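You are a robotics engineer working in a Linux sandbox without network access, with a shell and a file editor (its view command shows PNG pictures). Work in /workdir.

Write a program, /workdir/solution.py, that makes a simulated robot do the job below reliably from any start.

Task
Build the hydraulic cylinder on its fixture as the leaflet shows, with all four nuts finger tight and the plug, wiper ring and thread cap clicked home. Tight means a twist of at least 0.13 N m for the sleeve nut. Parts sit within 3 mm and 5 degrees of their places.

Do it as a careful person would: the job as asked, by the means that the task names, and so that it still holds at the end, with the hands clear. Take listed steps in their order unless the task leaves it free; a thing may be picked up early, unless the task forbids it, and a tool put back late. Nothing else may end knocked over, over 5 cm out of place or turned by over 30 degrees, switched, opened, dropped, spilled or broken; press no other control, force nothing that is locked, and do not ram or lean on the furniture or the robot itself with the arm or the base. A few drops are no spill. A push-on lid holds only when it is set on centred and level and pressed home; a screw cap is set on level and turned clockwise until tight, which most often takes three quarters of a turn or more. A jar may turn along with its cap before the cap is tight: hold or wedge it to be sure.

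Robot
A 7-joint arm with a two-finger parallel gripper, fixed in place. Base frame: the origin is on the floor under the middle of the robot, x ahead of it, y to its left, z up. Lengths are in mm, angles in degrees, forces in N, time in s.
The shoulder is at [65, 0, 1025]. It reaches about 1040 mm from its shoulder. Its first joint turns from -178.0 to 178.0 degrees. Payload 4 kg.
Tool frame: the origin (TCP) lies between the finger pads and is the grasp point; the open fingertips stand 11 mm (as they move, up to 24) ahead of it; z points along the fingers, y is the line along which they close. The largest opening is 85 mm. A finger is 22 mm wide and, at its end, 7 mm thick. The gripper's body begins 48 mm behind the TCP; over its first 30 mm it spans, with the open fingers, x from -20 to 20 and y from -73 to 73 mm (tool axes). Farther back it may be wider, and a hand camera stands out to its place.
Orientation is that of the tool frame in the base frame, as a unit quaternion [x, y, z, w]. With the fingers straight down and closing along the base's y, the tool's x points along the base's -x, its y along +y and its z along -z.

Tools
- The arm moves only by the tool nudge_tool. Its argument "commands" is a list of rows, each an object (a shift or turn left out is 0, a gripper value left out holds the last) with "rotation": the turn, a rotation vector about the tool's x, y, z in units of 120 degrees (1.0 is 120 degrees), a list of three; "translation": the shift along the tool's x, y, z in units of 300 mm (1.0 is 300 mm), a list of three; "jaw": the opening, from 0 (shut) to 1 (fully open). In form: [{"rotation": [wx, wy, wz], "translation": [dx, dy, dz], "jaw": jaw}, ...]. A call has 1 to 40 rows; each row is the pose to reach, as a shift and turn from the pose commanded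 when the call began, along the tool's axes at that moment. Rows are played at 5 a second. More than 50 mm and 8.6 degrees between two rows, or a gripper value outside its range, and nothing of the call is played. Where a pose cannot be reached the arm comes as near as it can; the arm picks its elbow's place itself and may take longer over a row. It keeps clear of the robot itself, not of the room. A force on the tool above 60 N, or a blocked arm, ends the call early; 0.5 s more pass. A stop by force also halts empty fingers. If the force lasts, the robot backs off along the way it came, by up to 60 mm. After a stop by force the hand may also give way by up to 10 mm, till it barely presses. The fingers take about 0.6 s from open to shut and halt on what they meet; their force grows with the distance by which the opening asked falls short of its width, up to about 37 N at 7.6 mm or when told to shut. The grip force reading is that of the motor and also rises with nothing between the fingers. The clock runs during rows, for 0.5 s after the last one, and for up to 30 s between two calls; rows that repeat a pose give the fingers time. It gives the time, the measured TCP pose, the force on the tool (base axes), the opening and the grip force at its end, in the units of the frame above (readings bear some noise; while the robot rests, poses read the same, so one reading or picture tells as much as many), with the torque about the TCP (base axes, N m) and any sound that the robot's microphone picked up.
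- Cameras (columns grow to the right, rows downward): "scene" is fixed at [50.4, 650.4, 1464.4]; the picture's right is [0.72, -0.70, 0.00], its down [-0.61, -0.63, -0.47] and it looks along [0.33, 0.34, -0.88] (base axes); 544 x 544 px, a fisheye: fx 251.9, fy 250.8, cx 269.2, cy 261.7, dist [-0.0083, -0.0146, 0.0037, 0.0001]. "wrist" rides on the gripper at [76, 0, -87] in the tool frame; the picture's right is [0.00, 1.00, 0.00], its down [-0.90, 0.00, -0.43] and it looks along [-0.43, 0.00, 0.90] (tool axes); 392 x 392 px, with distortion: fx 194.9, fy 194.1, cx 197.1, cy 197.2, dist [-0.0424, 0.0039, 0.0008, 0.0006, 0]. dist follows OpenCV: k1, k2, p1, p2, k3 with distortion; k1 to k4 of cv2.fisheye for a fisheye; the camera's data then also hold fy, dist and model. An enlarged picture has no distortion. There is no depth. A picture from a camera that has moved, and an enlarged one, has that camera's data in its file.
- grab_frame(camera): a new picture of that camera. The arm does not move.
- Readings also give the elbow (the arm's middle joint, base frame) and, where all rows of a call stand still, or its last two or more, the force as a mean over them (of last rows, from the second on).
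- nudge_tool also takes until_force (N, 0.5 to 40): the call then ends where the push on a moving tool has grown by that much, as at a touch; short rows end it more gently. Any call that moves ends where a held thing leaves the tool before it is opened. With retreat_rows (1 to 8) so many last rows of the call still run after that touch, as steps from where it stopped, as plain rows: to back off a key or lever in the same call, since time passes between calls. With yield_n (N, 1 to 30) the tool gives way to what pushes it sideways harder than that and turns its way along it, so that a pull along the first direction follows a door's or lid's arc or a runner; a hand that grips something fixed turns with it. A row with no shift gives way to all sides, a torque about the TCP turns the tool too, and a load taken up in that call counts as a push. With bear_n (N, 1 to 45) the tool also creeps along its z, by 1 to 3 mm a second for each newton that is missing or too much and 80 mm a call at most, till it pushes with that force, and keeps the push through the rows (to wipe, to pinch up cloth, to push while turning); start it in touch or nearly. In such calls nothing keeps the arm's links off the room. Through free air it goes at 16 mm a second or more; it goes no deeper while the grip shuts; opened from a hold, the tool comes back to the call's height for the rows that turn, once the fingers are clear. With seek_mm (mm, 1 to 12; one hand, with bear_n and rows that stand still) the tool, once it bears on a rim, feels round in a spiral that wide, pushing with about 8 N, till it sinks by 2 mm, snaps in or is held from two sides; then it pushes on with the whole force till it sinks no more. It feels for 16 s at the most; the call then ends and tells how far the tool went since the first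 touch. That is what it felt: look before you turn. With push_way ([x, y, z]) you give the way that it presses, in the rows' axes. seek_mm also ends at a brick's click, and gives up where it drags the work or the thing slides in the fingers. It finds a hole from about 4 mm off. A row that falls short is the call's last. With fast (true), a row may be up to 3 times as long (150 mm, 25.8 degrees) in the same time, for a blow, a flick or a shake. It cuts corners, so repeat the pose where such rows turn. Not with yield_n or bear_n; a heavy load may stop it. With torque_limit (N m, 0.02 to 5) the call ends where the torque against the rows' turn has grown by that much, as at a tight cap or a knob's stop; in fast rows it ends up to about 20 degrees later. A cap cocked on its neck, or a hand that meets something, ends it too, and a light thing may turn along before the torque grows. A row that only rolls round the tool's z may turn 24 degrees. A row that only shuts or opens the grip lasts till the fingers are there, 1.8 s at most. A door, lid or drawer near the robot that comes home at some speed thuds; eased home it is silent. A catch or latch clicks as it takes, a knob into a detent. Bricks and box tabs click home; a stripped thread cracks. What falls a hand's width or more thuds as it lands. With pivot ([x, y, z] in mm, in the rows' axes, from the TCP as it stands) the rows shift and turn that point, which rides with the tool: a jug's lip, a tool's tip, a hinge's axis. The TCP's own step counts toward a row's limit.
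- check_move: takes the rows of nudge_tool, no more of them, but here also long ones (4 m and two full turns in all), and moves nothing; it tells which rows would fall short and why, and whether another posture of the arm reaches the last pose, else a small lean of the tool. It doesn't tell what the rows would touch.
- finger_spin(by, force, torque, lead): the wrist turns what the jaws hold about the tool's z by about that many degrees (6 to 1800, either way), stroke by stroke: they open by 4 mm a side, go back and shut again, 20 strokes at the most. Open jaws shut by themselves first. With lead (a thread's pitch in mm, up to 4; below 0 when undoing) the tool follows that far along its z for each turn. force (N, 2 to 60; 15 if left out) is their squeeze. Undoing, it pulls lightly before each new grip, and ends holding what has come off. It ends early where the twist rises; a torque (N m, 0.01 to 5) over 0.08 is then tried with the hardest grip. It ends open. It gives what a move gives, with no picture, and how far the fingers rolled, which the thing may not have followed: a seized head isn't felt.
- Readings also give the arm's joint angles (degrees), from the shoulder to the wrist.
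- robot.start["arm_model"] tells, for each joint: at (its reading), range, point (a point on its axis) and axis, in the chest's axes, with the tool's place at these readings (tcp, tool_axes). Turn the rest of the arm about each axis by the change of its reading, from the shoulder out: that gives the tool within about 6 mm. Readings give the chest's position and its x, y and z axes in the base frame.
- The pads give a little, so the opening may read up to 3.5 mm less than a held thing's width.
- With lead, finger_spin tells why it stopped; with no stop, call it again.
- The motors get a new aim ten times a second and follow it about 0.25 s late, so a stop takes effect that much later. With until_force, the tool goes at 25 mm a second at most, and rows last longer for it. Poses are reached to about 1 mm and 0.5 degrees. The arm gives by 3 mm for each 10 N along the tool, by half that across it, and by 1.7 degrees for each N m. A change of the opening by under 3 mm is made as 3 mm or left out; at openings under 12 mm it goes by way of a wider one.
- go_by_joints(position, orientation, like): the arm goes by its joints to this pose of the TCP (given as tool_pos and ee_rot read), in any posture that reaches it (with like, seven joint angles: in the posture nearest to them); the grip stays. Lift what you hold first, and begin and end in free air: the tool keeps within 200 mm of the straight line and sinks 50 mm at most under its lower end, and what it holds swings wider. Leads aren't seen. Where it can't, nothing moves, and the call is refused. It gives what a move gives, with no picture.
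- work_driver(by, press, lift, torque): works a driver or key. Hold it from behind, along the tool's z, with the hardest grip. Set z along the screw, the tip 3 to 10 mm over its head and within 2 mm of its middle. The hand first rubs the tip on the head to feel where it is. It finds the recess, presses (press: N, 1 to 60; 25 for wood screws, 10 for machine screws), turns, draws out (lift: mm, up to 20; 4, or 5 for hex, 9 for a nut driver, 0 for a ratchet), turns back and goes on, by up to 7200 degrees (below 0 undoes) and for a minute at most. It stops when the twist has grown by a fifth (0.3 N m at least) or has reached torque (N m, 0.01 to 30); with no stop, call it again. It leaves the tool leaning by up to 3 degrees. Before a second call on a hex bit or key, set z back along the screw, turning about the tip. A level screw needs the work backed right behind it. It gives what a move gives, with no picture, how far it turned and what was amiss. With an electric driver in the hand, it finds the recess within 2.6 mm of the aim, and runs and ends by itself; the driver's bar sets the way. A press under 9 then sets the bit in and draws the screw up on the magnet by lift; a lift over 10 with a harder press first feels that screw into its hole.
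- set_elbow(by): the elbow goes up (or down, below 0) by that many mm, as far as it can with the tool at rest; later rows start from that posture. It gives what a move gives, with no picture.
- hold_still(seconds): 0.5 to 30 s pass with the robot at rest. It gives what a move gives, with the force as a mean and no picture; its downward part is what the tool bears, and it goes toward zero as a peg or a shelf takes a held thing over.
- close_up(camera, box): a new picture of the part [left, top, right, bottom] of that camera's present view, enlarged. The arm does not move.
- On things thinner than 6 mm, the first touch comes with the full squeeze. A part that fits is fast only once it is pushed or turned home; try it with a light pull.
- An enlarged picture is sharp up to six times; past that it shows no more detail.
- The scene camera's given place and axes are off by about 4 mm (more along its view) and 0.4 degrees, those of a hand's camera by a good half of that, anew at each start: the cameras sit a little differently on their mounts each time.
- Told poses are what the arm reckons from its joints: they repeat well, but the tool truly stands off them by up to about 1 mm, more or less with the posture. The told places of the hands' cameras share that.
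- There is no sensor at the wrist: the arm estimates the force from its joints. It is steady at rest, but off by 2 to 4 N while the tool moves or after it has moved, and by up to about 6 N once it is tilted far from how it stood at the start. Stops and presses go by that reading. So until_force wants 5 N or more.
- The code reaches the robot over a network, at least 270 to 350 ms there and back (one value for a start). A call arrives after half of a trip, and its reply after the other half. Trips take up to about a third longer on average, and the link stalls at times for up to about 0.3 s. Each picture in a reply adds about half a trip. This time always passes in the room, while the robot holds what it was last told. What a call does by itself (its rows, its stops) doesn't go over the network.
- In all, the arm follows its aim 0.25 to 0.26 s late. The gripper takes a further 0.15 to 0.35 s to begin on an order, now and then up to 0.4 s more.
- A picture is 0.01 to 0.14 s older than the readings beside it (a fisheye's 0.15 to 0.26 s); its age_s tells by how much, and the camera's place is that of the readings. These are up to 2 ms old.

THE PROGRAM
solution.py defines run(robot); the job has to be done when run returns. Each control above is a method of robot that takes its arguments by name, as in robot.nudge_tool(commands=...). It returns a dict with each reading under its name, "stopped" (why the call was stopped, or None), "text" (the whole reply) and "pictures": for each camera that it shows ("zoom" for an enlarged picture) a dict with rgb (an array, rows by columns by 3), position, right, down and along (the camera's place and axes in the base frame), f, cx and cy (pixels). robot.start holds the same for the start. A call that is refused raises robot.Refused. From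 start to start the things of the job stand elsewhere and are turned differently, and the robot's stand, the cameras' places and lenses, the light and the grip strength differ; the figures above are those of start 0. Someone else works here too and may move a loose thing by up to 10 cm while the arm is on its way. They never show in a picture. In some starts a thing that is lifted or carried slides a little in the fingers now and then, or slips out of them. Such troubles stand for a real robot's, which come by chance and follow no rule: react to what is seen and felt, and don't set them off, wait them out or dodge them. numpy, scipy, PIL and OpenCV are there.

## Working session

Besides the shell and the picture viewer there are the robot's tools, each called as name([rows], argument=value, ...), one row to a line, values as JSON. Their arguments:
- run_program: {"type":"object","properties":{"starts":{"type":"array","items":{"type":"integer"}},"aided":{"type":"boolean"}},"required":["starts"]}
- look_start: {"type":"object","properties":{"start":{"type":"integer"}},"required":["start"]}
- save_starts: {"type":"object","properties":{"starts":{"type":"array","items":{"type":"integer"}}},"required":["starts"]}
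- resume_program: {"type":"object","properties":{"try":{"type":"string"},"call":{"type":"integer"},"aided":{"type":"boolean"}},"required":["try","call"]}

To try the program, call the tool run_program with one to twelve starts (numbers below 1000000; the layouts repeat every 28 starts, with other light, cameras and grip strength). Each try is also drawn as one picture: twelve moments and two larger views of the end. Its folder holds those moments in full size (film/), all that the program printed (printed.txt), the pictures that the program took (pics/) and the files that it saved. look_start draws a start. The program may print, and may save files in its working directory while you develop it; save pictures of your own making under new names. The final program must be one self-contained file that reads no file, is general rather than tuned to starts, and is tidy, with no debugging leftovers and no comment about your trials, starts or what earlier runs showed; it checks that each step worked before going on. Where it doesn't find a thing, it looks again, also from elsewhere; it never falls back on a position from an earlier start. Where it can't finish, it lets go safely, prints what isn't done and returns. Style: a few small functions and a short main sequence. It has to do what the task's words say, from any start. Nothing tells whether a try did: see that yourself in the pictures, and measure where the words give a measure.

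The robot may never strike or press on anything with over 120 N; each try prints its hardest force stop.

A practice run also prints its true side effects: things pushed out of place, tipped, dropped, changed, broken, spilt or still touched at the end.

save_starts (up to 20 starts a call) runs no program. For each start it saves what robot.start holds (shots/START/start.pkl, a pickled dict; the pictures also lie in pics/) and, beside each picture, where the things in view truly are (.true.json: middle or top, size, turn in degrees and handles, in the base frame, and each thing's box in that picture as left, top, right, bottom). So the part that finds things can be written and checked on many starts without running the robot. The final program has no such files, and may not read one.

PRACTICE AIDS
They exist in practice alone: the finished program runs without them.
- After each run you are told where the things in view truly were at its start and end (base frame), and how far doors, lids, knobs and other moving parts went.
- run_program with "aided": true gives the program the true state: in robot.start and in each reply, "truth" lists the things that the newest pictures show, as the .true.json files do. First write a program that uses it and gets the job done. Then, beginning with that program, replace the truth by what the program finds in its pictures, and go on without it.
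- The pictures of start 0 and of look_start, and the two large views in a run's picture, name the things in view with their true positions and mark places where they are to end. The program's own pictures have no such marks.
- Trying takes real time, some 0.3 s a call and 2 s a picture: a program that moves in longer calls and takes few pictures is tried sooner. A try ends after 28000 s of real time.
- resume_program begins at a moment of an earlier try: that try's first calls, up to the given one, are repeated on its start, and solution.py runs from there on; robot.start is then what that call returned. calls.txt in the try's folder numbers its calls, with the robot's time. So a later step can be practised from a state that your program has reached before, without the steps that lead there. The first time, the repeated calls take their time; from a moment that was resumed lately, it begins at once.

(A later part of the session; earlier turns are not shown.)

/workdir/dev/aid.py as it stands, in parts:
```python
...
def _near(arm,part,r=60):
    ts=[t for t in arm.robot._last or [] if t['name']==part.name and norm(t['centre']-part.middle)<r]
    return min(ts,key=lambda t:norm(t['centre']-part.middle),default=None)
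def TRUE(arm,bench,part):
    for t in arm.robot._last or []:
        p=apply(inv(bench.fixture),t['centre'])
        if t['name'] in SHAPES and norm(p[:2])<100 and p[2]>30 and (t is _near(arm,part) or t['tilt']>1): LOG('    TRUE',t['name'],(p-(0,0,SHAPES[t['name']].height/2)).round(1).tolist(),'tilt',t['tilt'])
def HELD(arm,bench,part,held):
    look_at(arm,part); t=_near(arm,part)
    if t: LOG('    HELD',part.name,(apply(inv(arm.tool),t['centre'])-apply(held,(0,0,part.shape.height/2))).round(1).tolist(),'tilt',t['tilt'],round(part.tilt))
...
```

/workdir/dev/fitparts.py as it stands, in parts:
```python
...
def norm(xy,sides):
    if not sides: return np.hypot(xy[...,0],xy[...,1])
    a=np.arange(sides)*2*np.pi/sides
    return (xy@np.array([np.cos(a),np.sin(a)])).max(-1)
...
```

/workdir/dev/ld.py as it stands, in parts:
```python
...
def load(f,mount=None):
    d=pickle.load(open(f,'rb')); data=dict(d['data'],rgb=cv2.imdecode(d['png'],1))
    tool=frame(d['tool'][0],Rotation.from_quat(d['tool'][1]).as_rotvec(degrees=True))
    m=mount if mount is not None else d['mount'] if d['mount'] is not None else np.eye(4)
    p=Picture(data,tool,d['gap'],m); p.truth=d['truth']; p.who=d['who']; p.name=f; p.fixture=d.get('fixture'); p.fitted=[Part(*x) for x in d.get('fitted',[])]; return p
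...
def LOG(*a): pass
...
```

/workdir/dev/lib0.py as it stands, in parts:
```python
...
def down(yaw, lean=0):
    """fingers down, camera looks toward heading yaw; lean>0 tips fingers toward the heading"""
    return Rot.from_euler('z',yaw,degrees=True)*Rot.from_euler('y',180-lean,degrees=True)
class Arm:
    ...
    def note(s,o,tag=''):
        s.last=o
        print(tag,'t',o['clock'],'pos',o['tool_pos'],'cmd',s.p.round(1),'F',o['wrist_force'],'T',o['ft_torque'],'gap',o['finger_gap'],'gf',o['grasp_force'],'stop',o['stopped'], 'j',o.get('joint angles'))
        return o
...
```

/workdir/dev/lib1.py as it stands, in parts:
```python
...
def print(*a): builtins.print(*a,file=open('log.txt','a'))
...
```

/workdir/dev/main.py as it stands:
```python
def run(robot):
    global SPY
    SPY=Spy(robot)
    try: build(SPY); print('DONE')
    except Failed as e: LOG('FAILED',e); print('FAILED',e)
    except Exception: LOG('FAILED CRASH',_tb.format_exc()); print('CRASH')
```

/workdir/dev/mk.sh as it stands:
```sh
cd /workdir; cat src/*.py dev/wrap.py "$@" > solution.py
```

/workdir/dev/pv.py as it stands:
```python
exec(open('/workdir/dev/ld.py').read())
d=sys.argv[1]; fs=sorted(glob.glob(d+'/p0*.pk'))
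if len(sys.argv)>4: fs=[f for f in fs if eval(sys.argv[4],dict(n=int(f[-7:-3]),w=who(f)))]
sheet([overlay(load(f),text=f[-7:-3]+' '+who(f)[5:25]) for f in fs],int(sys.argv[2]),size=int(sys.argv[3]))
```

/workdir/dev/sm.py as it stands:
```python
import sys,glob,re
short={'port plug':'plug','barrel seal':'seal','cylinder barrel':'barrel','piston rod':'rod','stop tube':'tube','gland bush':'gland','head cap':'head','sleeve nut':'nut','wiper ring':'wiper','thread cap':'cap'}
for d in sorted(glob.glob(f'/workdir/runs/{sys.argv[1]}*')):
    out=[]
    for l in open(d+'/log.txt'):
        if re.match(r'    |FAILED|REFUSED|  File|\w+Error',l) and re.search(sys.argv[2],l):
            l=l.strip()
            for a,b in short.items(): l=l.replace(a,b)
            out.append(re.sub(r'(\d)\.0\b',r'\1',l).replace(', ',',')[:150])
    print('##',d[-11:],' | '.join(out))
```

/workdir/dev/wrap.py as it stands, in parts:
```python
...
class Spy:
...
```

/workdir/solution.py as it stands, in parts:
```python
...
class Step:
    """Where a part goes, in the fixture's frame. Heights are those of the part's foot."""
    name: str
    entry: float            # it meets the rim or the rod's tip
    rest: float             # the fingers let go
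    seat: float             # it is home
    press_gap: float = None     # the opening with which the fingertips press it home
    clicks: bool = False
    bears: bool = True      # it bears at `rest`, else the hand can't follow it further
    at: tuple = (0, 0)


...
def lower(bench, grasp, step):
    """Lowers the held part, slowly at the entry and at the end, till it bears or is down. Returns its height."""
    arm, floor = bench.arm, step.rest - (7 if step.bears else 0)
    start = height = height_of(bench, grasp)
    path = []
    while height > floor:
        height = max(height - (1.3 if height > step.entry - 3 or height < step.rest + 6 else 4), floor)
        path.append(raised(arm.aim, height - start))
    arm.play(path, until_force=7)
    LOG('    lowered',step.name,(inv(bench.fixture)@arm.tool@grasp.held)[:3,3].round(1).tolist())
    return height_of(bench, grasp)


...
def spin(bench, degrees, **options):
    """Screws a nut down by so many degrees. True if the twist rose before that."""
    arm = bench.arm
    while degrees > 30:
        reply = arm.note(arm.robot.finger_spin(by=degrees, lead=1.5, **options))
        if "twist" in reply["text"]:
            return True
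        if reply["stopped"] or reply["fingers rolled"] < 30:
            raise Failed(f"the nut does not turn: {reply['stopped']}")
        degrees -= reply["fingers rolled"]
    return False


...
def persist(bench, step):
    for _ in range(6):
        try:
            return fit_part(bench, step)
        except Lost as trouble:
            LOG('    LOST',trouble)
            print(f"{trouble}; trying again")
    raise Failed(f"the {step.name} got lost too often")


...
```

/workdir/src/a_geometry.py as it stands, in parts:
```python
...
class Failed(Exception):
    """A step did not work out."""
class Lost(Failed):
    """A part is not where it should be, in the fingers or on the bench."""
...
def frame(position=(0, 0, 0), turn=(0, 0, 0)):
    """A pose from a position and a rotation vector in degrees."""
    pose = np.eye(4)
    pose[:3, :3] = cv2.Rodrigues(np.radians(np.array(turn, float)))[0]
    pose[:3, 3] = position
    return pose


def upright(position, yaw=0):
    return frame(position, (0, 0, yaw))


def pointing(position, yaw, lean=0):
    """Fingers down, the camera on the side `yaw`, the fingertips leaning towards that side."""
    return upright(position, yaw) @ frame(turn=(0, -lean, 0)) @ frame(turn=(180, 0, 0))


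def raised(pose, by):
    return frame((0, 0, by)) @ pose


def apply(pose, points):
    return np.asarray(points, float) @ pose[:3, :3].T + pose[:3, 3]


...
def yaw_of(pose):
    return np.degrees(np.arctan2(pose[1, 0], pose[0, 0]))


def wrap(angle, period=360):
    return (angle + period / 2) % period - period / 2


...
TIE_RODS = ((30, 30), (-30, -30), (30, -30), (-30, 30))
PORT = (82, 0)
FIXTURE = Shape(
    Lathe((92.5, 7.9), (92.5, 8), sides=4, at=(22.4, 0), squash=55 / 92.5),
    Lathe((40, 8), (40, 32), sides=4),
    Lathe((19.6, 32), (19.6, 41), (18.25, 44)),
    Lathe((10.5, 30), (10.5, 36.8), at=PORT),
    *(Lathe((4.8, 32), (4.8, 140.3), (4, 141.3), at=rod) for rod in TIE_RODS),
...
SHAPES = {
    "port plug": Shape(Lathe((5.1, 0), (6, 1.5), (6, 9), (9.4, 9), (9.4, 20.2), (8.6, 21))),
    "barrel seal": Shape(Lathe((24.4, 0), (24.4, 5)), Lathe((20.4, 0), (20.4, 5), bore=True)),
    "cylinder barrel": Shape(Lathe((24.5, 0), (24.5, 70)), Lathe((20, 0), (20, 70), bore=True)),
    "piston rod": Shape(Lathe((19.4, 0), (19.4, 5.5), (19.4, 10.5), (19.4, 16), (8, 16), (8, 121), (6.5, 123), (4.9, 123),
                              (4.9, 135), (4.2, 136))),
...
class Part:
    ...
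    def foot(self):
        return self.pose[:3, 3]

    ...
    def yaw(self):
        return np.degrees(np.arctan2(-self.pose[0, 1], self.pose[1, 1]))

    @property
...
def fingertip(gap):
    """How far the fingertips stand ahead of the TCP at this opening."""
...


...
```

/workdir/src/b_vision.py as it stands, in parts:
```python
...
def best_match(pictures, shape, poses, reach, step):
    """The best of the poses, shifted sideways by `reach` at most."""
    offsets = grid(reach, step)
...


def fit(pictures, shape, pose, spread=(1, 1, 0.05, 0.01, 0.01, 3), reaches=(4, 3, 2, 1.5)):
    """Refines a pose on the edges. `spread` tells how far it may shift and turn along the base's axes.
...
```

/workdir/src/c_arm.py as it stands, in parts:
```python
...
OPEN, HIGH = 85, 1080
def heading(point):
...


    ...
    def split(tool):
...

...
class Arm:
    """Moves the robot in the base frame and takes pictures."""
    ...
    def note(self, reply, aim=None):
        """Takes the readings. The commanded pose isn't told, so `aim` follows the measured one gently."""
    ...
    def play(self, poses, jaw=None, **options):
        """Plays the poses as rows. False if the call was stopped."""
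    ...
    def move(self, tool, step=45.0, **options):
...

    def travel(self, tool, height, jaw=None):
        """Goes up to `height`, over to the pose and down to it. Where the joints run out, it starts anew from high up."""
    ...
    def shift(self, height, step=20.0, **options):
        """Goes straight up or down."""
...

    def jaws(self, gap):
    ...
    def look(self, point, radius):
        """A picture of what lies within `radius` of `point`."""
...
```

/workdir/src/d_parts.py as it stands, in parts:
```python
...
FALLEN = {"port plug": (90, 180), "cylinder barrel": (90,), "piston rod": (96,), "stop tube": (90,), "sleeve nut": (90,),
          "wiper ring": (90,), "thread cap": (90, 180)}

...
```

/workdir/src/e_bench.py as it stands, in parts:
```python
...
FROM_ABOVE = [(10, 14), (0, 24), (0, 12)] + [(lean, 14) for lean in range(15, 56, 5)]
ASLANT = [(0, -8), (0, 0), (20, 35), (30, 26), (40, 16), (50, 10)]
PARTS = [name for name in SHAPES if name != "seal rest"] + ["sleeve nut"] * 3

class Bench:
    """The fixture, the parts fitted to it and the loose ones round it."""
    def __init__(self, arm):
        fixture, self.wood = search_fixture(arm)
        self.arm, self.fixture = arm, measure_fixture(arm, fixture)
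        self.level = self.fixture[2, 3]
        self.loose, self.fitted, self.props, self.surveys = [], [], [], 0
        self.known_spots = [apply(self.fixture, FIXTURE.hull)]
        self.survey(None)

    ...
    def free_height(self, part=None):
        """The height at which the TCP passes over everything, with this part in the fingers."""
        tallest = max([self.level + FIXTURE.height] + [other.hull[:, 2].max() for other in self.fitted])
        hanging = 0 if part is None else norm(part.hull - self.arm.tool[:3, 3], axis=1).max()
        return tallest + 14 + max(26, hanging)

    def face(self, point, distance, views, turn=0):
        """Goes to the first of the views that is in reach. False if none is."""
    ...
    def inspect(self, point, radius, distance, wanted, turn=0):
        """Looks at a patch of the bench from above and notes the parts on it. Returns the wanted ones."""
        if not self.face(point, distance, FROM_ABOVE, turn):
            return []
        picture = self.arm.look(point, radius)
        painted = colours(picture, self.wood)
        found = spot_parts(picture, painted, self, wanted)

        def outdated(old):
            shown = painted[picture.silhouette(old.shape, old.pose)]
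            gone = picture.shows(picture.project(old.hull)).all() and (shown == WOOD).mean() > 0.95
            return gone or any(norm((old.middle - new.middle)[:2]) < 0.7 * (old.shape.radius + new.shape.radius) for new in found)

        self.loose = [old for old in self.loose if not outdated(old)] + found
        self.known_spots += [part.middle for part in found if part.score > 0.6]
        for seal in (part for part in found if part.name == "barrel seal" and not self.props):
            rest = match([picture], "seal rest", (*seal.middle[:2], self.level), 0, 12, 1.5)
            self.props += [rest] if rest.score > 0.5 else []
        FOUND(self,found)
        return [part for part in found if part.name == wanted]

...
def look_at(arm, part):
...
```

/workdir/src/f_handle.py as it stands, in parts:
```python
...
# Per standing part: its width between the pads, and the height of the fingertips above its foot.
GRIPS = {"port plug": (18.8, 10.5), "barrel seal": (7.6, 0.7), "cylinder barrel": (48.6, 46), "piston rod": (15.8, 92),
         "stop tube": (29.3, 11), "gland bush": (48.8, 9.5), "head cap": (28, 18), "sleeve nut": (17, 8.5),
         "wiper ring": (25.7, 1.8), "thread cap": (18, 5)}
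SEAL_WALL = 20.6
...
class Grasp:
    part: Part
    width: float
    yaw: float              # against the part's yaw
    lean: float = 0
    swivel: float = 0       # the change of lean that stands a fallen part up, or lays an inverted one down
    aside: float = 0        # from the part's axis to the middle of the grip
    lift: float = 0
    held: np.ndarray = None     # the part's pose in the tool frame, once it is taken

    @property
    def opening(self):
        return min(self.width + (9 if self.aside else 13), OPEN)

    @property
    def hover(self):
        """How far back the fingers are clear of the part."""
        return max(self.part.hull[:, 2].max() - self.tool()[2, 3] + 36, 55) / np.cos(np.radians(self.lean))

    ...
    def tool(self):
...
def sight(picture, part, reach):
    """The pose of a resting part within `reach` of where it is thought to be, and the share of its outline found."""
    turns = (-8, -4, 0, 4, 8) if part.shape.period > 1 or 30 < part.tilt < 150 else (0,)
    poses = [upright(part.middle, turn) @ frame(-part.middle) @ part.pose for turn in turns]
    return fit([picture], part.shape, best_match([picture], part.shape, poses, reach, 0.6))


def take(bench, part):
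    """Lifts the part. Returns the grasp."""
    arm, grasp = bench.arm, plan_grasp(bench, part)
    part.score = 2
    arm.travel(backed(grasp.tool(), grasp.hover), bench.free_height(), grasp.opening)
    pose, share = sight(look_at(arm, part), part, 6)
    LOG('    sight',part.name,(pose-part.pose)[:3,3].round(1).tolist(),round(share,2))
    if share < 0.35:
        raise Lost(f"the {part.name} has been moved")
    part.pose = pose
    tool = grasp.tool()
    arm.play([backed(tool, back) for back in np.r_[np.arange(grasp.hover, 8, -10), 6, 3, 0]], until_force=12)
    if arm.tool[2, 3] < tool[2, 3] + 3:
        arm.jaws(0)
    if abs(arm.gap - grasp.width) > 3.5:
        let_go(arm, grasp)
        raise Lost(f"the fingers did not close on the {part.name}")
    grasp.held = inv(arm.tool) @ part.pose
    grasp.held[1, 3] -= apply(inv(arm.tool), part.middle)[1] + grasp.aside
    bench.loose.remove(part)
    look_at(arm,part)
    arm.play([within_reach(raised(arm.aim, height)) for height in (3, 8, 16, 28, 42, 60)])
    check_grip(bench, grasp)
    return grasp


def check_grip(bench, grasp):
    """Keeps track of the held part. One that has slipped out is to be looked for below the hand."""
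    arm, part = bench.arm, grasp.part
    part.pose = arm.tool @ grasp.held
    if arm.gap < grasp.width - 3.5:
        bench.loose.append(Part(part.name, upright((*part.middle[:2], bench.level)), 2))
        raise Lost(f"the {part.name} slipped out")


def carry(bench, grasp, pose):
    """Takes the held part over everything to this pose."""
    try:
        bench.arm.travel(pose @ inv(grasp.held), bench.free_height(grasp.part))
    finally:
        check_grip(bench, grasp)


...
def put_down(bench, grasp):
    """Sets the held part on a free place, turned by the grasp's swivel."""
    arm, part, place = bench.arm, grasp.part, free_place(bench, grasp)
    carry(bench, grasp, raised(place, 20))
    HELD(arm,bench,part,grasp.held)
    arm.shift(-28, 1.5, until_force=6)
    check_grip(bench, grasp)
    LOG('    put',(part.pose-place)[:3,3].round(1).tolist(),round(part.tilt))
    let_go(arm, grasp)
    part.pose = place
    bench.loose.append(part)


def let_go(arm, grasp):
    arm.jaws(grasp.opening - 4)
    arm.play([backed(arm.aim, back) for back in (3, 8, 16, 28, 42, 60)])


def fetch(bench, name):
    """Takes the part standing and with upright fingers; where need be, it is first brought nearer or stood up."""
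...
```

View /workdir/v/a.png

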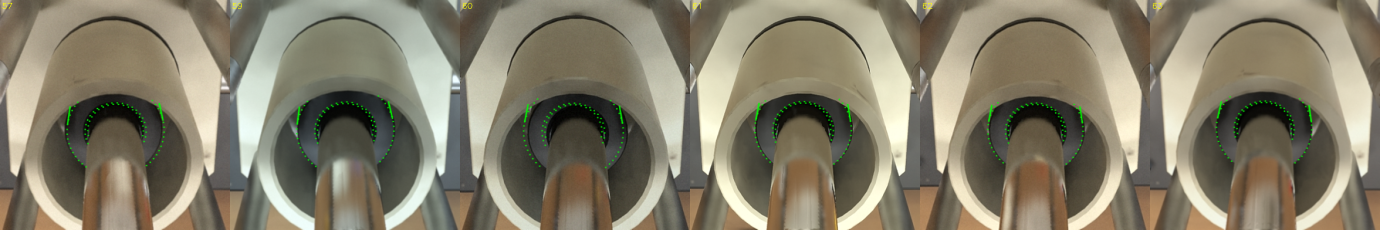

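```bash
cd /workdir; export OMP_NUM_THREADS=1 OPENBLAS_NUM_THREADS=1; cp -r src src_v2; cat > src/g_build.py <<'EOF'


# ---------------------------------------------------------------- fitting

@dataclass
class Step:
    """Where a part goes, in the fixture's frame. Heights are those of the part's foot."""
    name: str
    entry: float                # it meets the rim or the rod's tip
    rest: float                 # the fingers let go
    seat: float                 # it is home
    press_gap: float = None     # the opening with which the fingertips press it home
    clicks: bool = False
    bears: bool = True          # it bears at `rest`, else the hand can't follow it further
    at: tuple = (0, 0)


LEAFLET = [
    Step("port plug", 37, 29.5, 28, press_gap=0, clicks=True, at=PORT),
    Step("barrel seal", 45, 44, 32, press_gap=40.5),
    Step("cylinder barrel", 44, 37, 37),
    Step("piston rod", 107, 44, 44),
    Step("stop tube", 180, 99, 60, bears=False),
    Step("gland bush", 180, 103, 99, press_gap=22, bears=False),
    Step("head cap", 180, 116, 116),
    *(Step("sleeve nut", 141, 140, 132, at=rod) for rod in TIE_RODS),
    Step("wiper ring", 180, 145.5, 144, press_gap=18.5, clicks=True),
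    Step("thread cap", 180, 168, 166.5, press_gap=0, clicks=True),
]
NUT_PITCH, NUT_TWIST = 1.5, 0.25


def hold_over(bench, grasp, step):
    """Carries the held part over its place. Returns its pose just above the entry, by a fresh look at the fixture."""
    turn = yaw_of(pointing((0, 0, 0), 90) @ grasp.held)
    place = upright((*step.at, step.entry + 4), 90 * round(turn / 90) if step.name == "head cap" else turn)
    carry(bench, grasp, raised(bench.fixture, 14) @ place)
    picture = bench.arm.look(apply(bench.fixture, (*step.at, step.entry)), 70)
    picture.others = bench.fitted + [grasp.part]
    fixture, share = fit([picture], FIXTURE, bench.fixture, (1, 1, 0.05, 0.01, 0.01, 0.1))
    LOG('    refit',step.name,(inv(bench.fixture)@fixture)[:3,3].round(2).tolist(),round(share,2))
    return (fixture if share > 0.4 and norm((fixture - bench.fixture)[:3, 3]) < 2 else bench.fixture) @ place


def height_of(bench, grasp):
    check_grip(bench, grasp)
    return grasp.part.foot[2] - bench.level


def lower(bench, grasp, step):
    """Lowers the held part, slowly at the entry and at the end, till it bears or is down."""
    arm, floor = bench.arm, step.rest - (7 if step.bears else 0)
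    start = height = height_of(bench, grasp)
    path = []
    while height > floor:
        height = max(height - (1.3 if height > step.entry - 3 or height < step.rest + 6 else 4), floor)
        path.append(raised(arm.aim, height - start))
    arm.play(path, until_force=7)
    LOG('    lowered',step.name,(inv(bench.fixture)@arm.tool@grasp.held)[:3,3].round(1).tolist())


def insert(bench, grasp, step, above):
    """Brings the held part down from the pose `above`, feeling for the way in where it lands early. False if it stays out."""
    def is_in():
        return arm.clicked or height_of(bench, grasp) < step.rest + 3

    arm = bench.arm
    arm.clicked = False
    arm.move(above @ inv(grasp.held), 5)
    for _ in range(3):
        lower(bench, grasp, step)
        if not is_in():
            track_slide(bench, grasp)
        if not is_in():
            arm.play([arm.aim] * 3, bear_n=10, seek_mm=3)
            LOG('    sought',step.name,(inv(bench.fixture)@arm.tool@grasp.held)[:3,3].round(1).tolist())
        if is_in():
            return True
    arm.shift(step.entry + 10 - height_of(bench, grasp), 5)
    return False


def set_on(bench, step, wary):
    """Fetches a part and sets it on its place. One that won't go in, or hangs low in the fingers, is put back."""
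    grasp = fetch(bench, step.name)
    above = hold_over(bench, grasp, step)
    if track_slide(bench, grasp) > 3.5 and wary or not insert(bench, grasp, step, above):
        put_down(bench, grasp)
        raise Lost(f"the {step.name} did not sit well in the fingers")
    if step.name == "sleeve nut":
        spin(bench.arm, 1500)
    let_go(bench, grasp)


def press(bench, part, step):
    """Presses on the part's top with the fingertips till it clicks or is down on its seat. False if it isn't there."""
    arm = bench.arm
    for turn in (90, 0, 90):
        top = pointing(apply(part.pose, (0, 0, part.shape.height + fingertip(step.press_gap))), yaw_of(bench.fixture) + turn)
        arm.travel(raised(top, 30), 0, step.press_gap)
        arm.shift(-12)
        idle = arm.reply["wrist_force"][2]
        arm.shift(-26, 1.5, until_force=6)
        for _ in range(25):
            push, proud = arm.reply["wrist_force"][2] - idle, arm.tool[2, 3] - top[2, 3]
            home = push > 12 and (arm.clicked if step.clicks else proud < 1.2)
            if home or push > 50 or not -3 < proud < step.rest - step.seat + 6:
                break
            arm.play([raised(arm.aim, -1.5), raised(arm.aim, -3)])
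        LOG('    pressed',part.name,round(push,1),round(proud,1),arm.clicked)
        arm.shift(30 + push)
        if proud < -3 or proud < 2 and (arm.clicked or not step.clicks):
            return proud >= -3
    raise Failed(f"the {part.name} does not go home")


def locate(bench, part):
    """Measures a part that should be on its seat, from further views where need be. False if it isn't there."""
    arm, pictures = bench.arm, []
    turns = range(0, 60, 6) if part.shape.period == 60 else (0,)
    guesses = [raised(part.pose, height) @ upright((0, 0, 0), turn) for height in range(-1, 12) for turn in turns]
    for view in (None, 40, -40):
        if view is not None:
            bench.face(part.middle, 260, FROM_ABOVE, view)
        pictures.append(look_at(arm, part))
        pictures[-1].others = bench.fitted
        pose, share = fit(pictures, part.shape, best_match(pictures, part.shape, guesses, 1.3, 0.6), (0.5, 0.5, 1, 0.1, 0.1, 3))
        LOG('    locate',part.name,(inv(part.pose)@pose)[:3,3].round(1).tolist(),round(share,2))
        if share > 0.4 and (pose[2, 3] < part.foot[2] + 2.5 or view == -40):
            part.pose = pose
            return True
    return False


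def fit_part(bench, step):
    """Fits one part and makes sure of it. One that slips out right over its place may have dropped into it."""
    part = Part(step.name, bench.fixture @ upright((*step.at, step.seat)))
    for attempt in range(10):
        try:
            set_on(bench, step, wary=attempt < 4)
        except Lost as trouble:
            LOG('    LOST',trouble)
            print(f"{trouble}; trying again")
            if bench.held is None or norm((bench.held.part.foot - part.foot)[:2]) > 10:
                continue
            let_go(bench, bench.held)
        if locate(bench, part) if step.press_gap is None else press(bench, part, step):
            break
    else:
        raise Failed(f"the {step.name} could not be fitted")
    TRUE(bench.arm,bench,part)
    if part.foot[2] - bench.level > (step.rest if step.name == "sleeve nut" else step.seat) + 3:
        raise Failed(f"the {step.name} is not down on its seat")
    bench.fitted.append(part)


# ---------------------------------------------------------------- the nuts

def spin(arm, degrees, **options):
    """Screws a nut down by so many degrees, or till the twist rises. Returns how far the fingers rolled."""
    rolled = 0
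    while rolled < degrees - 30:
        reply = arm.note(arm.robot.finger_spin(by=degrees - rolled, lead=NUT_PITCH, **options))
        rolled += reply["fingers rolled"]
        if reply["stopped"] or reply["fingers rolled"] < 30:
            break
    return rolled


def twist_felt(reply):
    """The twist at which the last turning ended (N m)."""
    stop = reply["stopped"] or ""
    slipped = re.search(r"at about ([\d.]+) N m", stop)
    return NUT_TWIST if "torque asked for" in stop else float(slipped[1]) if slipped else 0


def tighten(bench, nut):
    """Turns a nut till it is tight. True if it was so already."""
    arm, ahead = bench.arm, heading(nut.middle)
    grasp = Grasp(nut, GRIPS[nut.name][0], ahead - nut.yaw)
    arm.travel(raised(grasp.tool(), 45), bench.free_height(), grasp.opening - 4)
    nut.pose = raised(nut.pose, bench.level + 132 - nut.foot[2])
    if not locate(bench, nut):
        raise Failed("a sleeve nut has come off")
    grasp.yaw = wrap(nut.yaw + 90 - ahead, 60) + ahead - nut.yaw
    seated = nut.foot[2] < bench.level + 135
    arm.travel(raised(grasp.tool(), 20), 0, grasp.opening - 4)
    arm.move(grasp.tool(), 4, until_force=10)
    rolled = spin(arm, 2400, torque=NUT_TWIST)
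    twist = twist_felt(arm.reply)
    LOG('    tight',seated,rolled,twist)
    arm.shift(50)
    TRUE(arm,bench,nut)
    return seated and rolled < 60 and twist > 0.18


def tighten_nuts(bench):
    """Goes round the nuts crosswise till none of them turns any further."""
    loose = [part for part in bench.fitted if part.name == "sleeve nut"]
    for _ in range(5):
        loose = [nut for nut in loose if not tighten(bench, nut)]
    if loose:
        raise Failed("a sleeve nut does not get tight")


# ---------------------------------------------------------------- the job

def stand_clear(arm, bench):
    """Puts down what the fingers still hold, and takes the hand up and away."""
    try:
        if bench and bench.held and arm.gap > bench.held.width - 3.5:
            put_down(bench, bench.held)
    except (Failed, arm.robot.Refused) as trouble:
        print(f"could not put the part on a free place: {trouble}")
        arm.shift(-400, 5, until_force=6)
        let_go(bench, bench.held)
    arm.shift(max(HIGH - arm.tool[2, 3], 0), 10)


def build(robot):
    arm, bench, to_do = Arm(robot), None, list(LEAFLET)
    try:
        bench = Bench(arm)
        for step, following in zip(LEAFLET, LEAFLET[1:] + [None]):
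            fit_part(bench, step)
            if step.name == "sleeve nut" and following.name != step.name:
                tighten_nuts(bench)
            to_do.remove(step)
        print("The cylinder is built.")
    except (Failed, robot.Refused) as trouble:
        LOG('FAILED',trouble)
        print(f"Stopped: {trouble}. Not done: {', '.join(step.name for step in to_do)}.")
    stand_clear(arm, bench)
EOF
python3 - <<'EOF'
s=open('src/f_handle.py').read()
s=s.replace('''    held: np.ndarray = None     # the part's pose in the tool frame, once it is taken
''','''    held: np.ndarray = None     # the part's pose in the tool frame, once it is taken
    seen: np.ndarray = None     # the same as the camera sees it, to tell a slide by
''')
s=s.replace('''        let_go(arm, grasp)
        raise Lost(f"the fingers''','''        let_go(bench, grasp)
        raise Lost(f"the fingers''')
s=s.replace('''    bench.loose.remove(part)
    look_at(arm,part)
''','''    part.pose = arm.tool @ grasp.held
    grasp.seen = inv(arm.tool) @ sight(look_at(arm, part), part, 2)[0]
    bench.loose.remove(part)
    bench.held = grasp
''')
s=s.replace('''    part.score = 2
    arm.travel(backed''','''    part.score, bench.held = 2, None
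    arm.travel(backed''')
s=s.replace('''def carry(bench, grasp, pose):''','''def track_slide(bench, grasp):
    """How far the held part has slid down in the fingers. Takes that into account; inf if the part is askew."""
    arm, shape = bench.arm, grasp.part.shape
    check_grip(bench, grasp)
    picture, before = look_at(arm, grasp.part), arm.tool @ grasp.seen
    guess = best_match([picture], shape, [raised(before, -drop) for drop in np.arange(-2, 14, 0.5)], 0.6, 0.6)
    pose, share = fit([picture], shape, guess, (0.2, 0.2, 1, 0.1, 0.1, 1))
    drop = before[2, 3] - pose[2, 3]
    SLID(arm,grasp,drop,share)
    if share < 0.3:
        return np.inf
    if drop > 1.5:
        grasp.held, grasp.seen = (frame((0, 0, drop)) @ pose for pose in (grasp.held, grasp.seen))
    return drop


def carry(bench, grasp, pose):''')
s=s.replace('''    let_go(arm, grasp)
    part.pose = place''','''    let_go(bench, grasp)
    part.pose = place''')
s=s.replace('''def let_go(arm, grasp):
    arm.jaws(''','''def let_go(bench, grasp):
    arm, bench.held = bench.arm, None
    arm.jaws(''')
s=s.replace("    HELD(arm,bench,part,grasp.held)\n","")
open('src/f_handle.py','w').write(s)
s=open('src/e_bench.py').read()
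s=s.replace("self.loose, self.fitted, self.props, self.surveys = [], [], [], 0","self.loose, self.fitted, self.props, self.held, self.surveys = [], [], [], None, 0")
s=s.replace("return tallest + 14 + max(26, hanging)","return tallest + 14 + max(26, hanging + 6)")
open('src/e_bench.py','w').write(s)
s=open('src/d_parts.py').read()
s=s.replace('''"wiper ring": (90,), "thread cap": (90, 180)}''','''"gland bush": (90, 180), "wiper ring": (90,), "thread cap": (90, 180)}''')
open('src/d_parts.py','w').write(s)
s=open('dev/aid.py').read()
s+='''def SLID(arm,grasp,drop,share):
    t=_near(arm,grasp.part)
    LOG('    HELD',grasp.part.name,t and (apply(inv(arm.tool),t['centre'])-apply(grasp.held,(0,0,grasp.part.shape.height/2))).round(1).tolist(),'tilt',t and t['tilt'],round(grasp.part.tilt),'slid',round(drop,1),round(share,2))
'''
s=s.replace("def TRUE(arm,bench,part):\n","def TRUE(arm,bench,part):\n    if arm.robot._last is not None and part.name in ('port plug','barrel seal','gland bush','wiper ring','thread cap'): look_at(arm,part)\n")
s=s.replace("or t['tilt']>1)","or 1<t['tilt']<179)")
open('dev/aid.py','w').write(s)
open('dev/main.py','w').write('''def run(robot):
    global SPY
    SPY=Spy(robot)
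    try: build(SPY)
    except Exception: LOG('FAILED CRASH',_tb.format_exc()); print('CRASH')
''')
EOF
cat > dev/t16.py <<'EOF'
exec(open('/workdir/dev/ld.py').read())
from multiprocessing import Pool
cv2.setNumThreads(1)
def loc(p,name,at,seat,others):
    sh=SHAPES[name]; base=p.fixture@upright((*at,seat)); p.others=others
    turns=range(0,60,6) if sh.period==60 else (0,)
    g=[raised(base,h)@upright((0,0,0),t) for h in range(-1,12) for t in turns]
    pose,s=fit([p],sh,best_match([p],sh,g,1.3,0.6),(0.5,0.5,1,0.1,0.1,3)); return f"{s:.2f}/{pose[2,3]-base[2,3]:.1f}"
def job(r):
    L=open(r+'/log.txt').read().split('\n'); out={}
    ps=[load(f"{r}/p{int(L[i-1].split()[0]):04d}.pk") for i,l in enumerate(L) if l.startswith('    verify')]
    for k,st in enumerate(LEAFLET[:len(ps)]):
        if st.press_gap is None: out[k]=loc(ps[k],st.name,st.at,st.seat,ps[k].fitted[:k])+' abs '+loc(ps[k-1],st.name,st.at,st.seat,ps[k].fitted[:k])
    return out
if __name__=='__main__':
    with Pool(2) as P: R=P.map(job,sorted(glob.glob('runs/028*')))
    for k in R[0]: print(LEAFLET[k].name,' | '.join(r[k] for r in R))
EOF
python3 dev/t16.py
```

```text
cylinder barrel 0.66/-1.5 abs 0.38/-0.7 | 0.69/-1.4 abs 0.36/0.3 | 0.72/-1.0 abs 0.25/-1.4 | 0.74/-0.8 abs 0.39/-0.1 | 0.73/-0.9 abs 0.39/0.2 | 0.66/-1.5 abs 0.41/-1.2
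piston rod 0.74/-1.2 abs 0.14/11.2 | 0.81/-0.4 abs 0.18/11.0 | 0.80/-0.7 abs 0.12/11.5 | 0.76/0.9 abs 0.14/10.4 | 0.76/-1.1 abs 0.10/6.1 | 0.74/-0.7 abs 0.12/11.1
stop tube 0.64/-2.0 abs 0.41/4.3 | 0.56/-0.6 abs 0.30/4.0 | 0.72/-1.3 abs 0.39/5.9 | 0.63/-1.3 abs 0.47/9.1 | 0.70/0.3 abs 0.39/9.2 | 0.68/0.7 abs 0.36/3.0
head cap 0.71/-0.0 abs 0.20/-1.1 | 0.64/0.1 abs 0.23/-0.7 | 0.71/-0.3 abs 0.24/-0.7 | 0.71/-0.1 abs 0.17/-1.2 | 0.68/-0.0 abs 0.18/11.5 | 0.75/0.1 abs 0.17/5.5
sleeve nut 0.91/2.3 abs 0.19/7.6 | 0.96/1.7 abs 0.22/-0.7 | 0.85/1.5 abs 0.26/-0.6 | 0.81/1.7 abs 0.29/-0.6 | 0.91/2.3 abs 0.29/-1.6 | 1.00/2.0 abs 0.24/0.5
sleeve nut 0.89/1.7 abs 0.00/-1.0 | 0.89/1.9 abs 0.00/-1.0 | 0.80/1.3 abs 0.00/-1.0 | 0.83/2.6 abs 0.00/-1.0 | 0.81/1.9 abs 0.00/-1.0 | 0.77/1.1 abs 0.00/-1.0
sleeve nut 0.84/1.3 abs 0.00/-1.0 | 0.91/1.6 abs 0.00/-1.0 | 0.82/1.0 abs 0.00/-1.0 | 0.83/1.7 abs 0.00/-1.0 | 0.83/1.6 abs 0.00/-1.0 | 0.89/1.3 abs 0.00/-1.0
sleeve nut 0.89/1.9 abs 0.00/-1.0 | 0.93/1.7 abs 0.00/-1.0 | 0.81/1.5 abs 0.00/-1.0 | 0.83/1.9 abs 0.00/-1.0 | 0.86/1.7 abs 0.00/-1.0 | 0.80/0.9 abs 0.00/-1.0
```

```bash
cd /workdir; export OMP_NUM_THREADS=1 OPENBLAS_NUM_THREADS=1; python3 - <<'EOF'
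s=open('src/g_build.py').read()
s=s.replace("spin(bench.arm, 1500)","spin(bench.arm, 1650)")
s=s.replace("arm.travel(raised(top, 30), 0, step.press_gap)","arm.travel(raised(top, 30), bench.free_height(), step.press_gap)")
s=s.replace('''def locate(bench, part):
    """Measures a part that should be on its seat, from further views where need be. False if it isn't there."""''','''def locate(bench, part, least_share=0.35):
    """Measures a part that should be on its seat, from further views where need be. False if it isn't there."""''')
s=s.replace("if share > 0.4 and (pose[2, 3] <","if share > least_share and (pose[2, 3] <")
a=s.index("        try:\n            set_on"); b=s.index("            break\n    else:")
s=s[:a]+'''        slipped = None
        try:
            set_on(bench, step, wary=attempt < 4)
        except Lost as trouble:
            LOG('    LOST',trouble)
            print(f"{trouble}; trying again")
            slipped, bench.held = bench.held, None
            if slipped is None or norm((slipped.part.foot - part.foot)[:2]) > 10:
                continue
            let_go(bench, slipped)
        if locate(bench, part, 0.5 if slipped else 0.35) if step.press_gap is None else press(bench, part, step):
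'''+s[b:]
s=s.replace("arm.travel(raised(grasp.tool(), 45), bench.free_height(), grasp.opening - 4)","arm.travel(raised(grasp.tool(), 55), bench.free_height(), grasp.opening - 4)")
s=s.replace("arm.travel(raised(grasp.tool(), 20), 0, grasp.opening - 4)","arm.travel(raised(grasp.tool(), 20), bench.free_height(), grasp.opening - 4)")
s=s.replace("if bench and bench.held and arm.gap > bench.held.width - 3.5:","if bench and bench.held:")
open('src/g_build.py','w').write(s)
s=open('src/f_handle.py').read()
s=s.replace("    guess = best_match([picture], shape, [raised(before","    picture.others = bench.fitted\n    guess = best_match([picture], shape, [raised(before")
s=s.replace("part.score, bench.held = 2, None\n","part.score = 2\n")
open('src/f_handle.py','w').write(s)
EOF
sh dev/mk.sh dev/aid.py dev/main.py; python3 -c "import solution"
```

```text
(no output)
```

run_program(starts=[59,64], aided=true)

```text
start 59: the program ran to its end; ended at 1406 s after 459 calls; force stops 0; side effects: none; picture: runs/029_start59/film.png
truly, at the start (base frame, mm): barrel seal middle [292.0, 383.0, 754.0], turned -69.0 degrees; cylinder barrel middle [126.0, 710.0, 775.0], turned -129.0 degrees; piston rod middle [125.0, 503.0, 808.0], turned 140.0 degrees; stop tube middle [219.0, 784.0, 751.0], turned -110.0 degrees; gland bush middle [351.0, 677.0, 749.0], turned -107.0 degrees; head cap middle [469.0, 578.0, 754.0], turned 163.0 degrees; sleeve nut middle [444.0, 235.0, 750.0], turned 26.0 degrees; sleeve nut middle [694.0, 318.0, 750.0], turned -58.0 degrees; sleeve nut middle [608.0, 466.0, 750.0], turned -122.0 degrees; sleeve nut middle [677.0, 236.0, 750.0], turned -118.0 degrees; wiper ring middle [554.0, 504.0, 745.0], turned 20.0 degrees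; port plug middle [712.0, 409.0, 750.0], turned 167.0 degrees; thread cap middle [391.0, 316.0, 749.0], turned 2.0 degrees; seal rest middle [292.0, 383.0, 746.0], turned -69.0 degrees
truly, at the end (base frame, mm): barrel seal middle [424.0, 439.0, 774.0], turned -85.0 degrees; cylinder barrel middle [424.0, 439.0, 812.0], turned -166.0 degrees; piston rod middle [424.0, 439.0, 852.0], turned 107.0 degrees; head cap middle [424.0, 438.0, 870.0], turned 135.0 degrees; sleeve nut middle [424.0, 481.0, 883.0], turned 164.0 degrees; sleeve nut middle [382.0, 439.0, 883.0], turned 104.0 degrees; sleeve nut middle [467.0, 439.0, 883.0], turned 45.0 degrees; sleeve nut middle [424.0, 396.0, 883.0], turned 44.0 degrees; wiper ring middle [554.0, 504.0, 745.0], turned 20.0 degrees; port plug middle [482.0, 381.0, 779.0], turned -1.0 degrees; thread cap middle [391.0, 316.0, 749.0], turned 2.0 degrees; seal rest middle [292.0, 383.0, 746.0], turned -69.0 degrees; cylinder leaflet middle [650.0, 703.0, 873.0], turned -45.0 degrees
the port plug has been moved; trying again
the port plug slipped out; trying again
the port plug slipped out; trying again
Stopped: 2400 is not a number from -1800 to 1800. Not done: sleeve nut, wiper ring, thread cap.

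start 64: the program ran to its end; ended at 1212 s after 367 calls; force stops 0; side effects: none; picture: runs/029_start64/film.png
truly, at the start (base frame, mm): barrel seal middle [408.0, 389.0, 754.0], turned -63.0 degrees; cylinder barrel middle [637.0, 90.0, 775.0], turned 171.0 degrees; piston rod middle [491.0, 581.0, 808.0], turned -91.0 degrees; stop tube middle [688.0, 280.0, 751.0], turned 136.0 degrees; gland bush middle [698.0, 412.0, 749.0], turned -112.0 degrees; head cap middle [736.0, -13.0, 754.0], turned -121.0 degrees; sleeve nut middle [420.0, 282.0, 750.0], turned -112.0 degrees; sleeve nut middle [637.0, 253.0, 750.0], turned 100.0 degrees; sleeve nut middle [609.0, -77.0, 750.0], turned -1.0 degrees; sleeve nut middle [466.0, -2.0, 750.0], turned -32.0 degrees; wiper ring middle [457.0, 132.0, 745.0], turned 64.0 degrees; port plug middle [573.0, 138.0, 751.0], turned 8.0 degrees; thread cap middle [428.0, 79.0, 749.0], turned 71.0 degrees
truly, at the end (base frame, mm): barrel seal middle [561.0, 260.0, 774.0], turned -135.0 degrees; cylinder barrel middle [561.0, 260.0, 812.0], turned 155.0 degrees; piston rod middle [561.0, 260.0, 852.0], turned -133.0 degrees; head cap middle [560.0, 260.0, 870.0], turned -90.0 degrees; sleeve nut middle [590.0, 290.0, 883.0], turned -61.0 degrees; sleeve nut middle [530.0, 230.0, 883.0], turned -121.0 degrees; sleeve nut middle [530.0, 290.0, 883.0], turned 179.0 degrees; sleeve nut middle [590.0, 230.0, 883.0], turned 119.0 degrees; wiper ring middle [457.0, 132.0, 745.0], turned 64.0 degrees; port plug middle [560.0, 178.0, 779.0], turned 23.0 degrees; thread cap middle [428.0, 79.0, 749.0], turned 71.0 degrees; seal rest middle [407.0, 389.0, 746.0], turned -63.0 degrees; cylinder leaflet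 middle [917.0, 355.0, 873.0], turned -87.0 degrees
the port plug has been moved; trying again
the port plug has been moved; trying again
the port plug has been moved; trying again
the fingers did not close on the head cap; trying again
Stopped: 2400 is not a number from -1800 to 1800. Not done: sleeve nut, wiper ring, thread cap.
```

```bash
cd /workdir; export OMP_NUM_THREADS=1 OPENBLAS_NUM_THREADS=1; python3 dev/sm.py 029 'measured port|sight port|LOST|SHORT|plan port' | cut -c1-1900; python3 dev/sm.py 029 'HELD|locate|pressed|sought' | sed 's/HELD //g; s/tilt 0 0 //g' | cut -c1-1700; python3 dev/pv.py runs/029_start64 6 220 "n<75 and ('take' in w or 'measure<find' in w)"
```

```text
## 029_start59 measured plug [(0,0.74),(90,0.24),(180,0.19)] true (0,[0.5,-1.7,0.4]) at [225,182,10] | plan plug 0 turn -32 lean 16 0 w 18.8 0 r 769 5.9 | sight plug [-0.2,0.2,0] 0.84 | measured plug [(0,0.81),(90,0.27),(180,0.2)] true (0,[1.7,-1.4,0.4]) at [-211,-29,11] | plan plug 0 turn 4 lean 0 0 w 18.8 0 r 599 12 | sight plug [-1.8,-0.6,0] 0 | LOST the plug has been moved | measured plug [(0,0.8),(90,0.26),(180,0.22)] true (0,[1.4,-1,0.4]) at [-199,30,10] | plan plug 0 turn -5 lean 0 0 w 18.8 0 r 648 11.9 | sight plug [-0.4,-0.1,-0] 0.65 | LOST the plug slipped out | measured plug [(0,0.29),(90,0.58),(180,0.23)] true (90,[1.2,-1.2,-0.7]) at [-215,22,9] | plan plug 90 turn -2 lean 0 0 w 21 0 r 647 7 | sight plug [0.1,-0.1,0] 0.57 | measured plug [(0,0.17),(90,0.66),(180,0.26)] true (90,[1.5,-1.5,-0.7]) at [-212,-25,9] | plan plug 90 turn 90 lean -40 90 w 18.8 0 r 603 11.1 | sight plug [1.6,0.1,0] 0.54 | LOST the plug slipped out | measured plug [(0,0.4),(90,0.28),(180,0.75)] true (180,[0.7,-1.1,-0.6]) at [-128,13,10] | plan plug 180 turn 73 lean -40 90 w 18.8 0 r 607 11.3 | sight plug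 [1.6,-0.8,0] 0.6 | measured plug [(0,0.19),(90,0.61),(180,0.28)] true (90,[1.8,-1,-0.7]) at [-210,-30,9] | plan plug 90 turn -1 lean 0 0 w 21 0 r 598 7 | sight plug [-0.3,-0,-0] 0.62 | measured plug [(0,0.24),(90,0.69),(180,0.28)] true (90,[1.6,-0.6,-0.7]) at [-270,-29,9] | plan plug 90 turn -90 lean -40 90 w 18.8 0 r 627 11.1 | sight plug [-1.1,0.4,0] 0.73 | measured plug [(0,0.83),(90,0.17),(180,0.21)] true (0,[0.9,-1.1,0.4]) at [-210,-30,10] | plan plug 0 turn 4 lean 0 0 w 18.8 0 r 598 12 | sight plug [-0.4,0.2,-0] 0.71
## 029_start64 measured plug [(0,0.51),(90,0.2),(180,0.21)] true (4,[-0.6,-0.7,-1.1]) at [123,13,11] | plan plug 0 turn -30 lean 0 0 w 18.8 0 r 530 3.4 | sight plug [-0.3,0.1,-0] 0.34 | LOST the plug has been moved | measured plug [(0,0.49),(90,0.19),(180,0.26)] true (4,[-0.5,-0.5,-1.1]) at [123,13,11] | plan plug 0 turn -30 lean 0 0 w 18.8 0 r 531 3.3 | sight plug [-0.2,0.1,0] 0.32 | LOST the plug has been moved | measured plug [(0,0.5),(90,0.23),(180,0.19)] true (4,[-0.5,-0.5,-1.1]) at [123,13,11] | plan plug 0 turn -30 lean 0 0 w 18.8 0 r 531 3.2 | sight plug [-0.3,-0,-0] 0.33 | LOST the plug has been moved | measured plug [(0,0.62),(90,0.22),(180,0.21)] true (4,[-0.5,-0.9,-1.1]) at [123,13,10] | plan plug 0 turn -30 lean 0 0 w 18.8 0 r 531 3.6 | sight plug [-0.1,0.6,0] 0.35 | LOST the fingers did not close on the head
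## 029_start59 plug [1.1,-0.5,-0.5] slid 0.5 0.58 | pressed plug 22.6 -0.3 True | seal [-0.4,-1.1,-0.6] slid 0.2 0.72 | pressed seal 13.4 -0.1 False | barrel [0.4,-0.5,0.3] slid 1.1 0.69 | locate barrel [0.1,-0.3,-1.8] 0.67 | rod [0.2,-1.4,-0.2] slid 0.9 0.68 | locate rod [-0.2,0.2,-1.1] 0.82 | tube [0.6,-1,-0.1] slid 0.4 0.6 | locate tube [-0,0.9,0.9] 0.8 | gland [0.5,-1.5,-0.2] slid 0.5 0.62 | pressed gland 23.2 0.2 False | head [-0.9,-1,0.5] slid 1.4 0.79 | locate head [0.3,0.1,0.2] 0.67 | nut [2.2,-0.7,-2.2] slid -0.7 0.39 | locate nut [-0.2,-0.3,0.7] 0.72 | nut [0.2,-1,-0.4] slid -0 0.69 | locate nut [-0.1,-0.7,0.1] 0.86 | nut [0.3,-0.1,0.5] slid 1.1 0.58 | locate nut [0.1,-0.2,0.9] 0.81 | nut [0.8,-1.1,0] slid 1 0.59 | locate nut [-0.3,-0.5,1.3] 0.77 | locate nut [0.1,-0.8,-0] 0.84
## 029_start64 plug [-0.6,0.5,-1.6] tilt 2 0 slid -0.7 0.42 | pressed plug 20.8 -0.3 True | seal [-0,0.6,-0.2] slid 0.3 0.77 | pressed seal 16.3 0 False | barrel [0.8,1.4,-0.9] slid 1.2 0.77 | locate barrel [0.5,-0,-1] 0.73 | rod [0.6,0.1,-0.8] slid -0.2 0.68 | locate rod [0.1,0.5,-0.3] 0.77 | tube [1.2,-0.1,-0.7] slid 0.3 0.62 | locate tube [0.2,0.2,-0.3] 0.59 | gland [0.9,1.1,-1.5] slid -0.9 0.62 | pressed gland 15.2 0.2 False | head [0.1,0.2,0.2] slid 0.9 0.88 | locate head [-0.4,0.5,0] 0.66 | nut [1.3,0.3,-0.9] tilt 1 0 slid 0.3 0.61 | locate nut [-0.1,-0.6,0.7] 0.73 | nut [1.7,0.7,-1.5] slid -0.7 0.62 | locate nut [-0.1,-0.2,1.1] 0.76 | nut [0.3,0.1,-0.5] slid 0.6 0.61 | locate nut [-0.1,-0.4,0.6] 0.77 | nut [-0,0.5,1.5] slid 1.6 0.46 | locate nut [-0.3,-0.3,0.7] 0.73 | locate nut [0.5,-0.2,0.1] 0.79
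```

View /workdir/v/a.png

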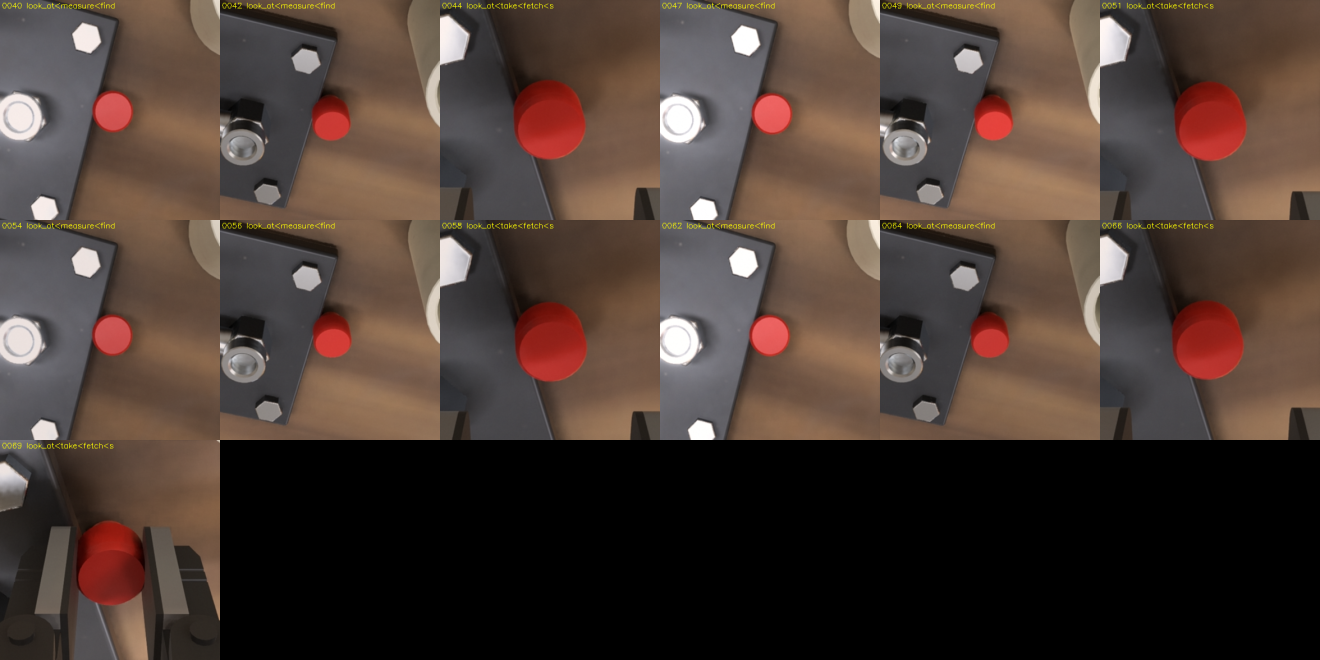

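```bash
cd /workdir; export OMP_NUM_THREADS=1 OPENBLAS_NUM_THREADS=1; grep -h -B1 "has been moved" runs/02[3-9]*/log.txt | grep sight | awk '{print $NF}' | tr '\n' ' '; echo; grep -h "^    sight" runs/02[6-9]*/log.txt | awk '{print $NF}' | sort -n | head -14 | tr '\n' ' '
python3 - <<'EOF'
s=open('src/g_build.py').read()
s=s.replace("spin(arm, 2400, torque","spin(arm, 1800, torque")
open('src/g_build.py','w').write(s)
s=open('src/f_handle.py').read()
s=s.replace("    if share < 0.35:\n        raise Lost(f\"the {part.name} has been moved\")","    if share < 0.27:\n        raise Lost(f\"the {part.name} is not where it was\")")
open('src/f_handle.py','w').write(s)
s=open('src/a_geometry.py').read()
s=s.replace('''        return np.degrees(np.arctan2(-self.pose[0, 1], self.pose[1, 1]))
''','''        x, y = self.pose[:2, 2] if self.lying else (self.pose[1, 1], -self.pose[0, 1])
        return np.degrees(np.arctan2(y, x))

    @property
    def lying(self):
        return 30 < self.tilt < 150
''')
open('src/a_geometry.py','w').write(s)
s=open('src/f_handle.py').read()
s=s.replace("or 30 < part.tilt < 150 else","or part.lying else")
open('src/f_handle.py','w').write(s)
EOF
sh dev/mk.sh dev/aid.py dev/main.py; python3 -c "import solution"
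```

```text
0.06 0.14 0.02 0.0 0.34 0.32 0.33 
0.0 0.02 0.14 0.32 0.33 0.34 0.35 0.36 0.41 0.44 0.48 0.49 0.51 0.51 
```

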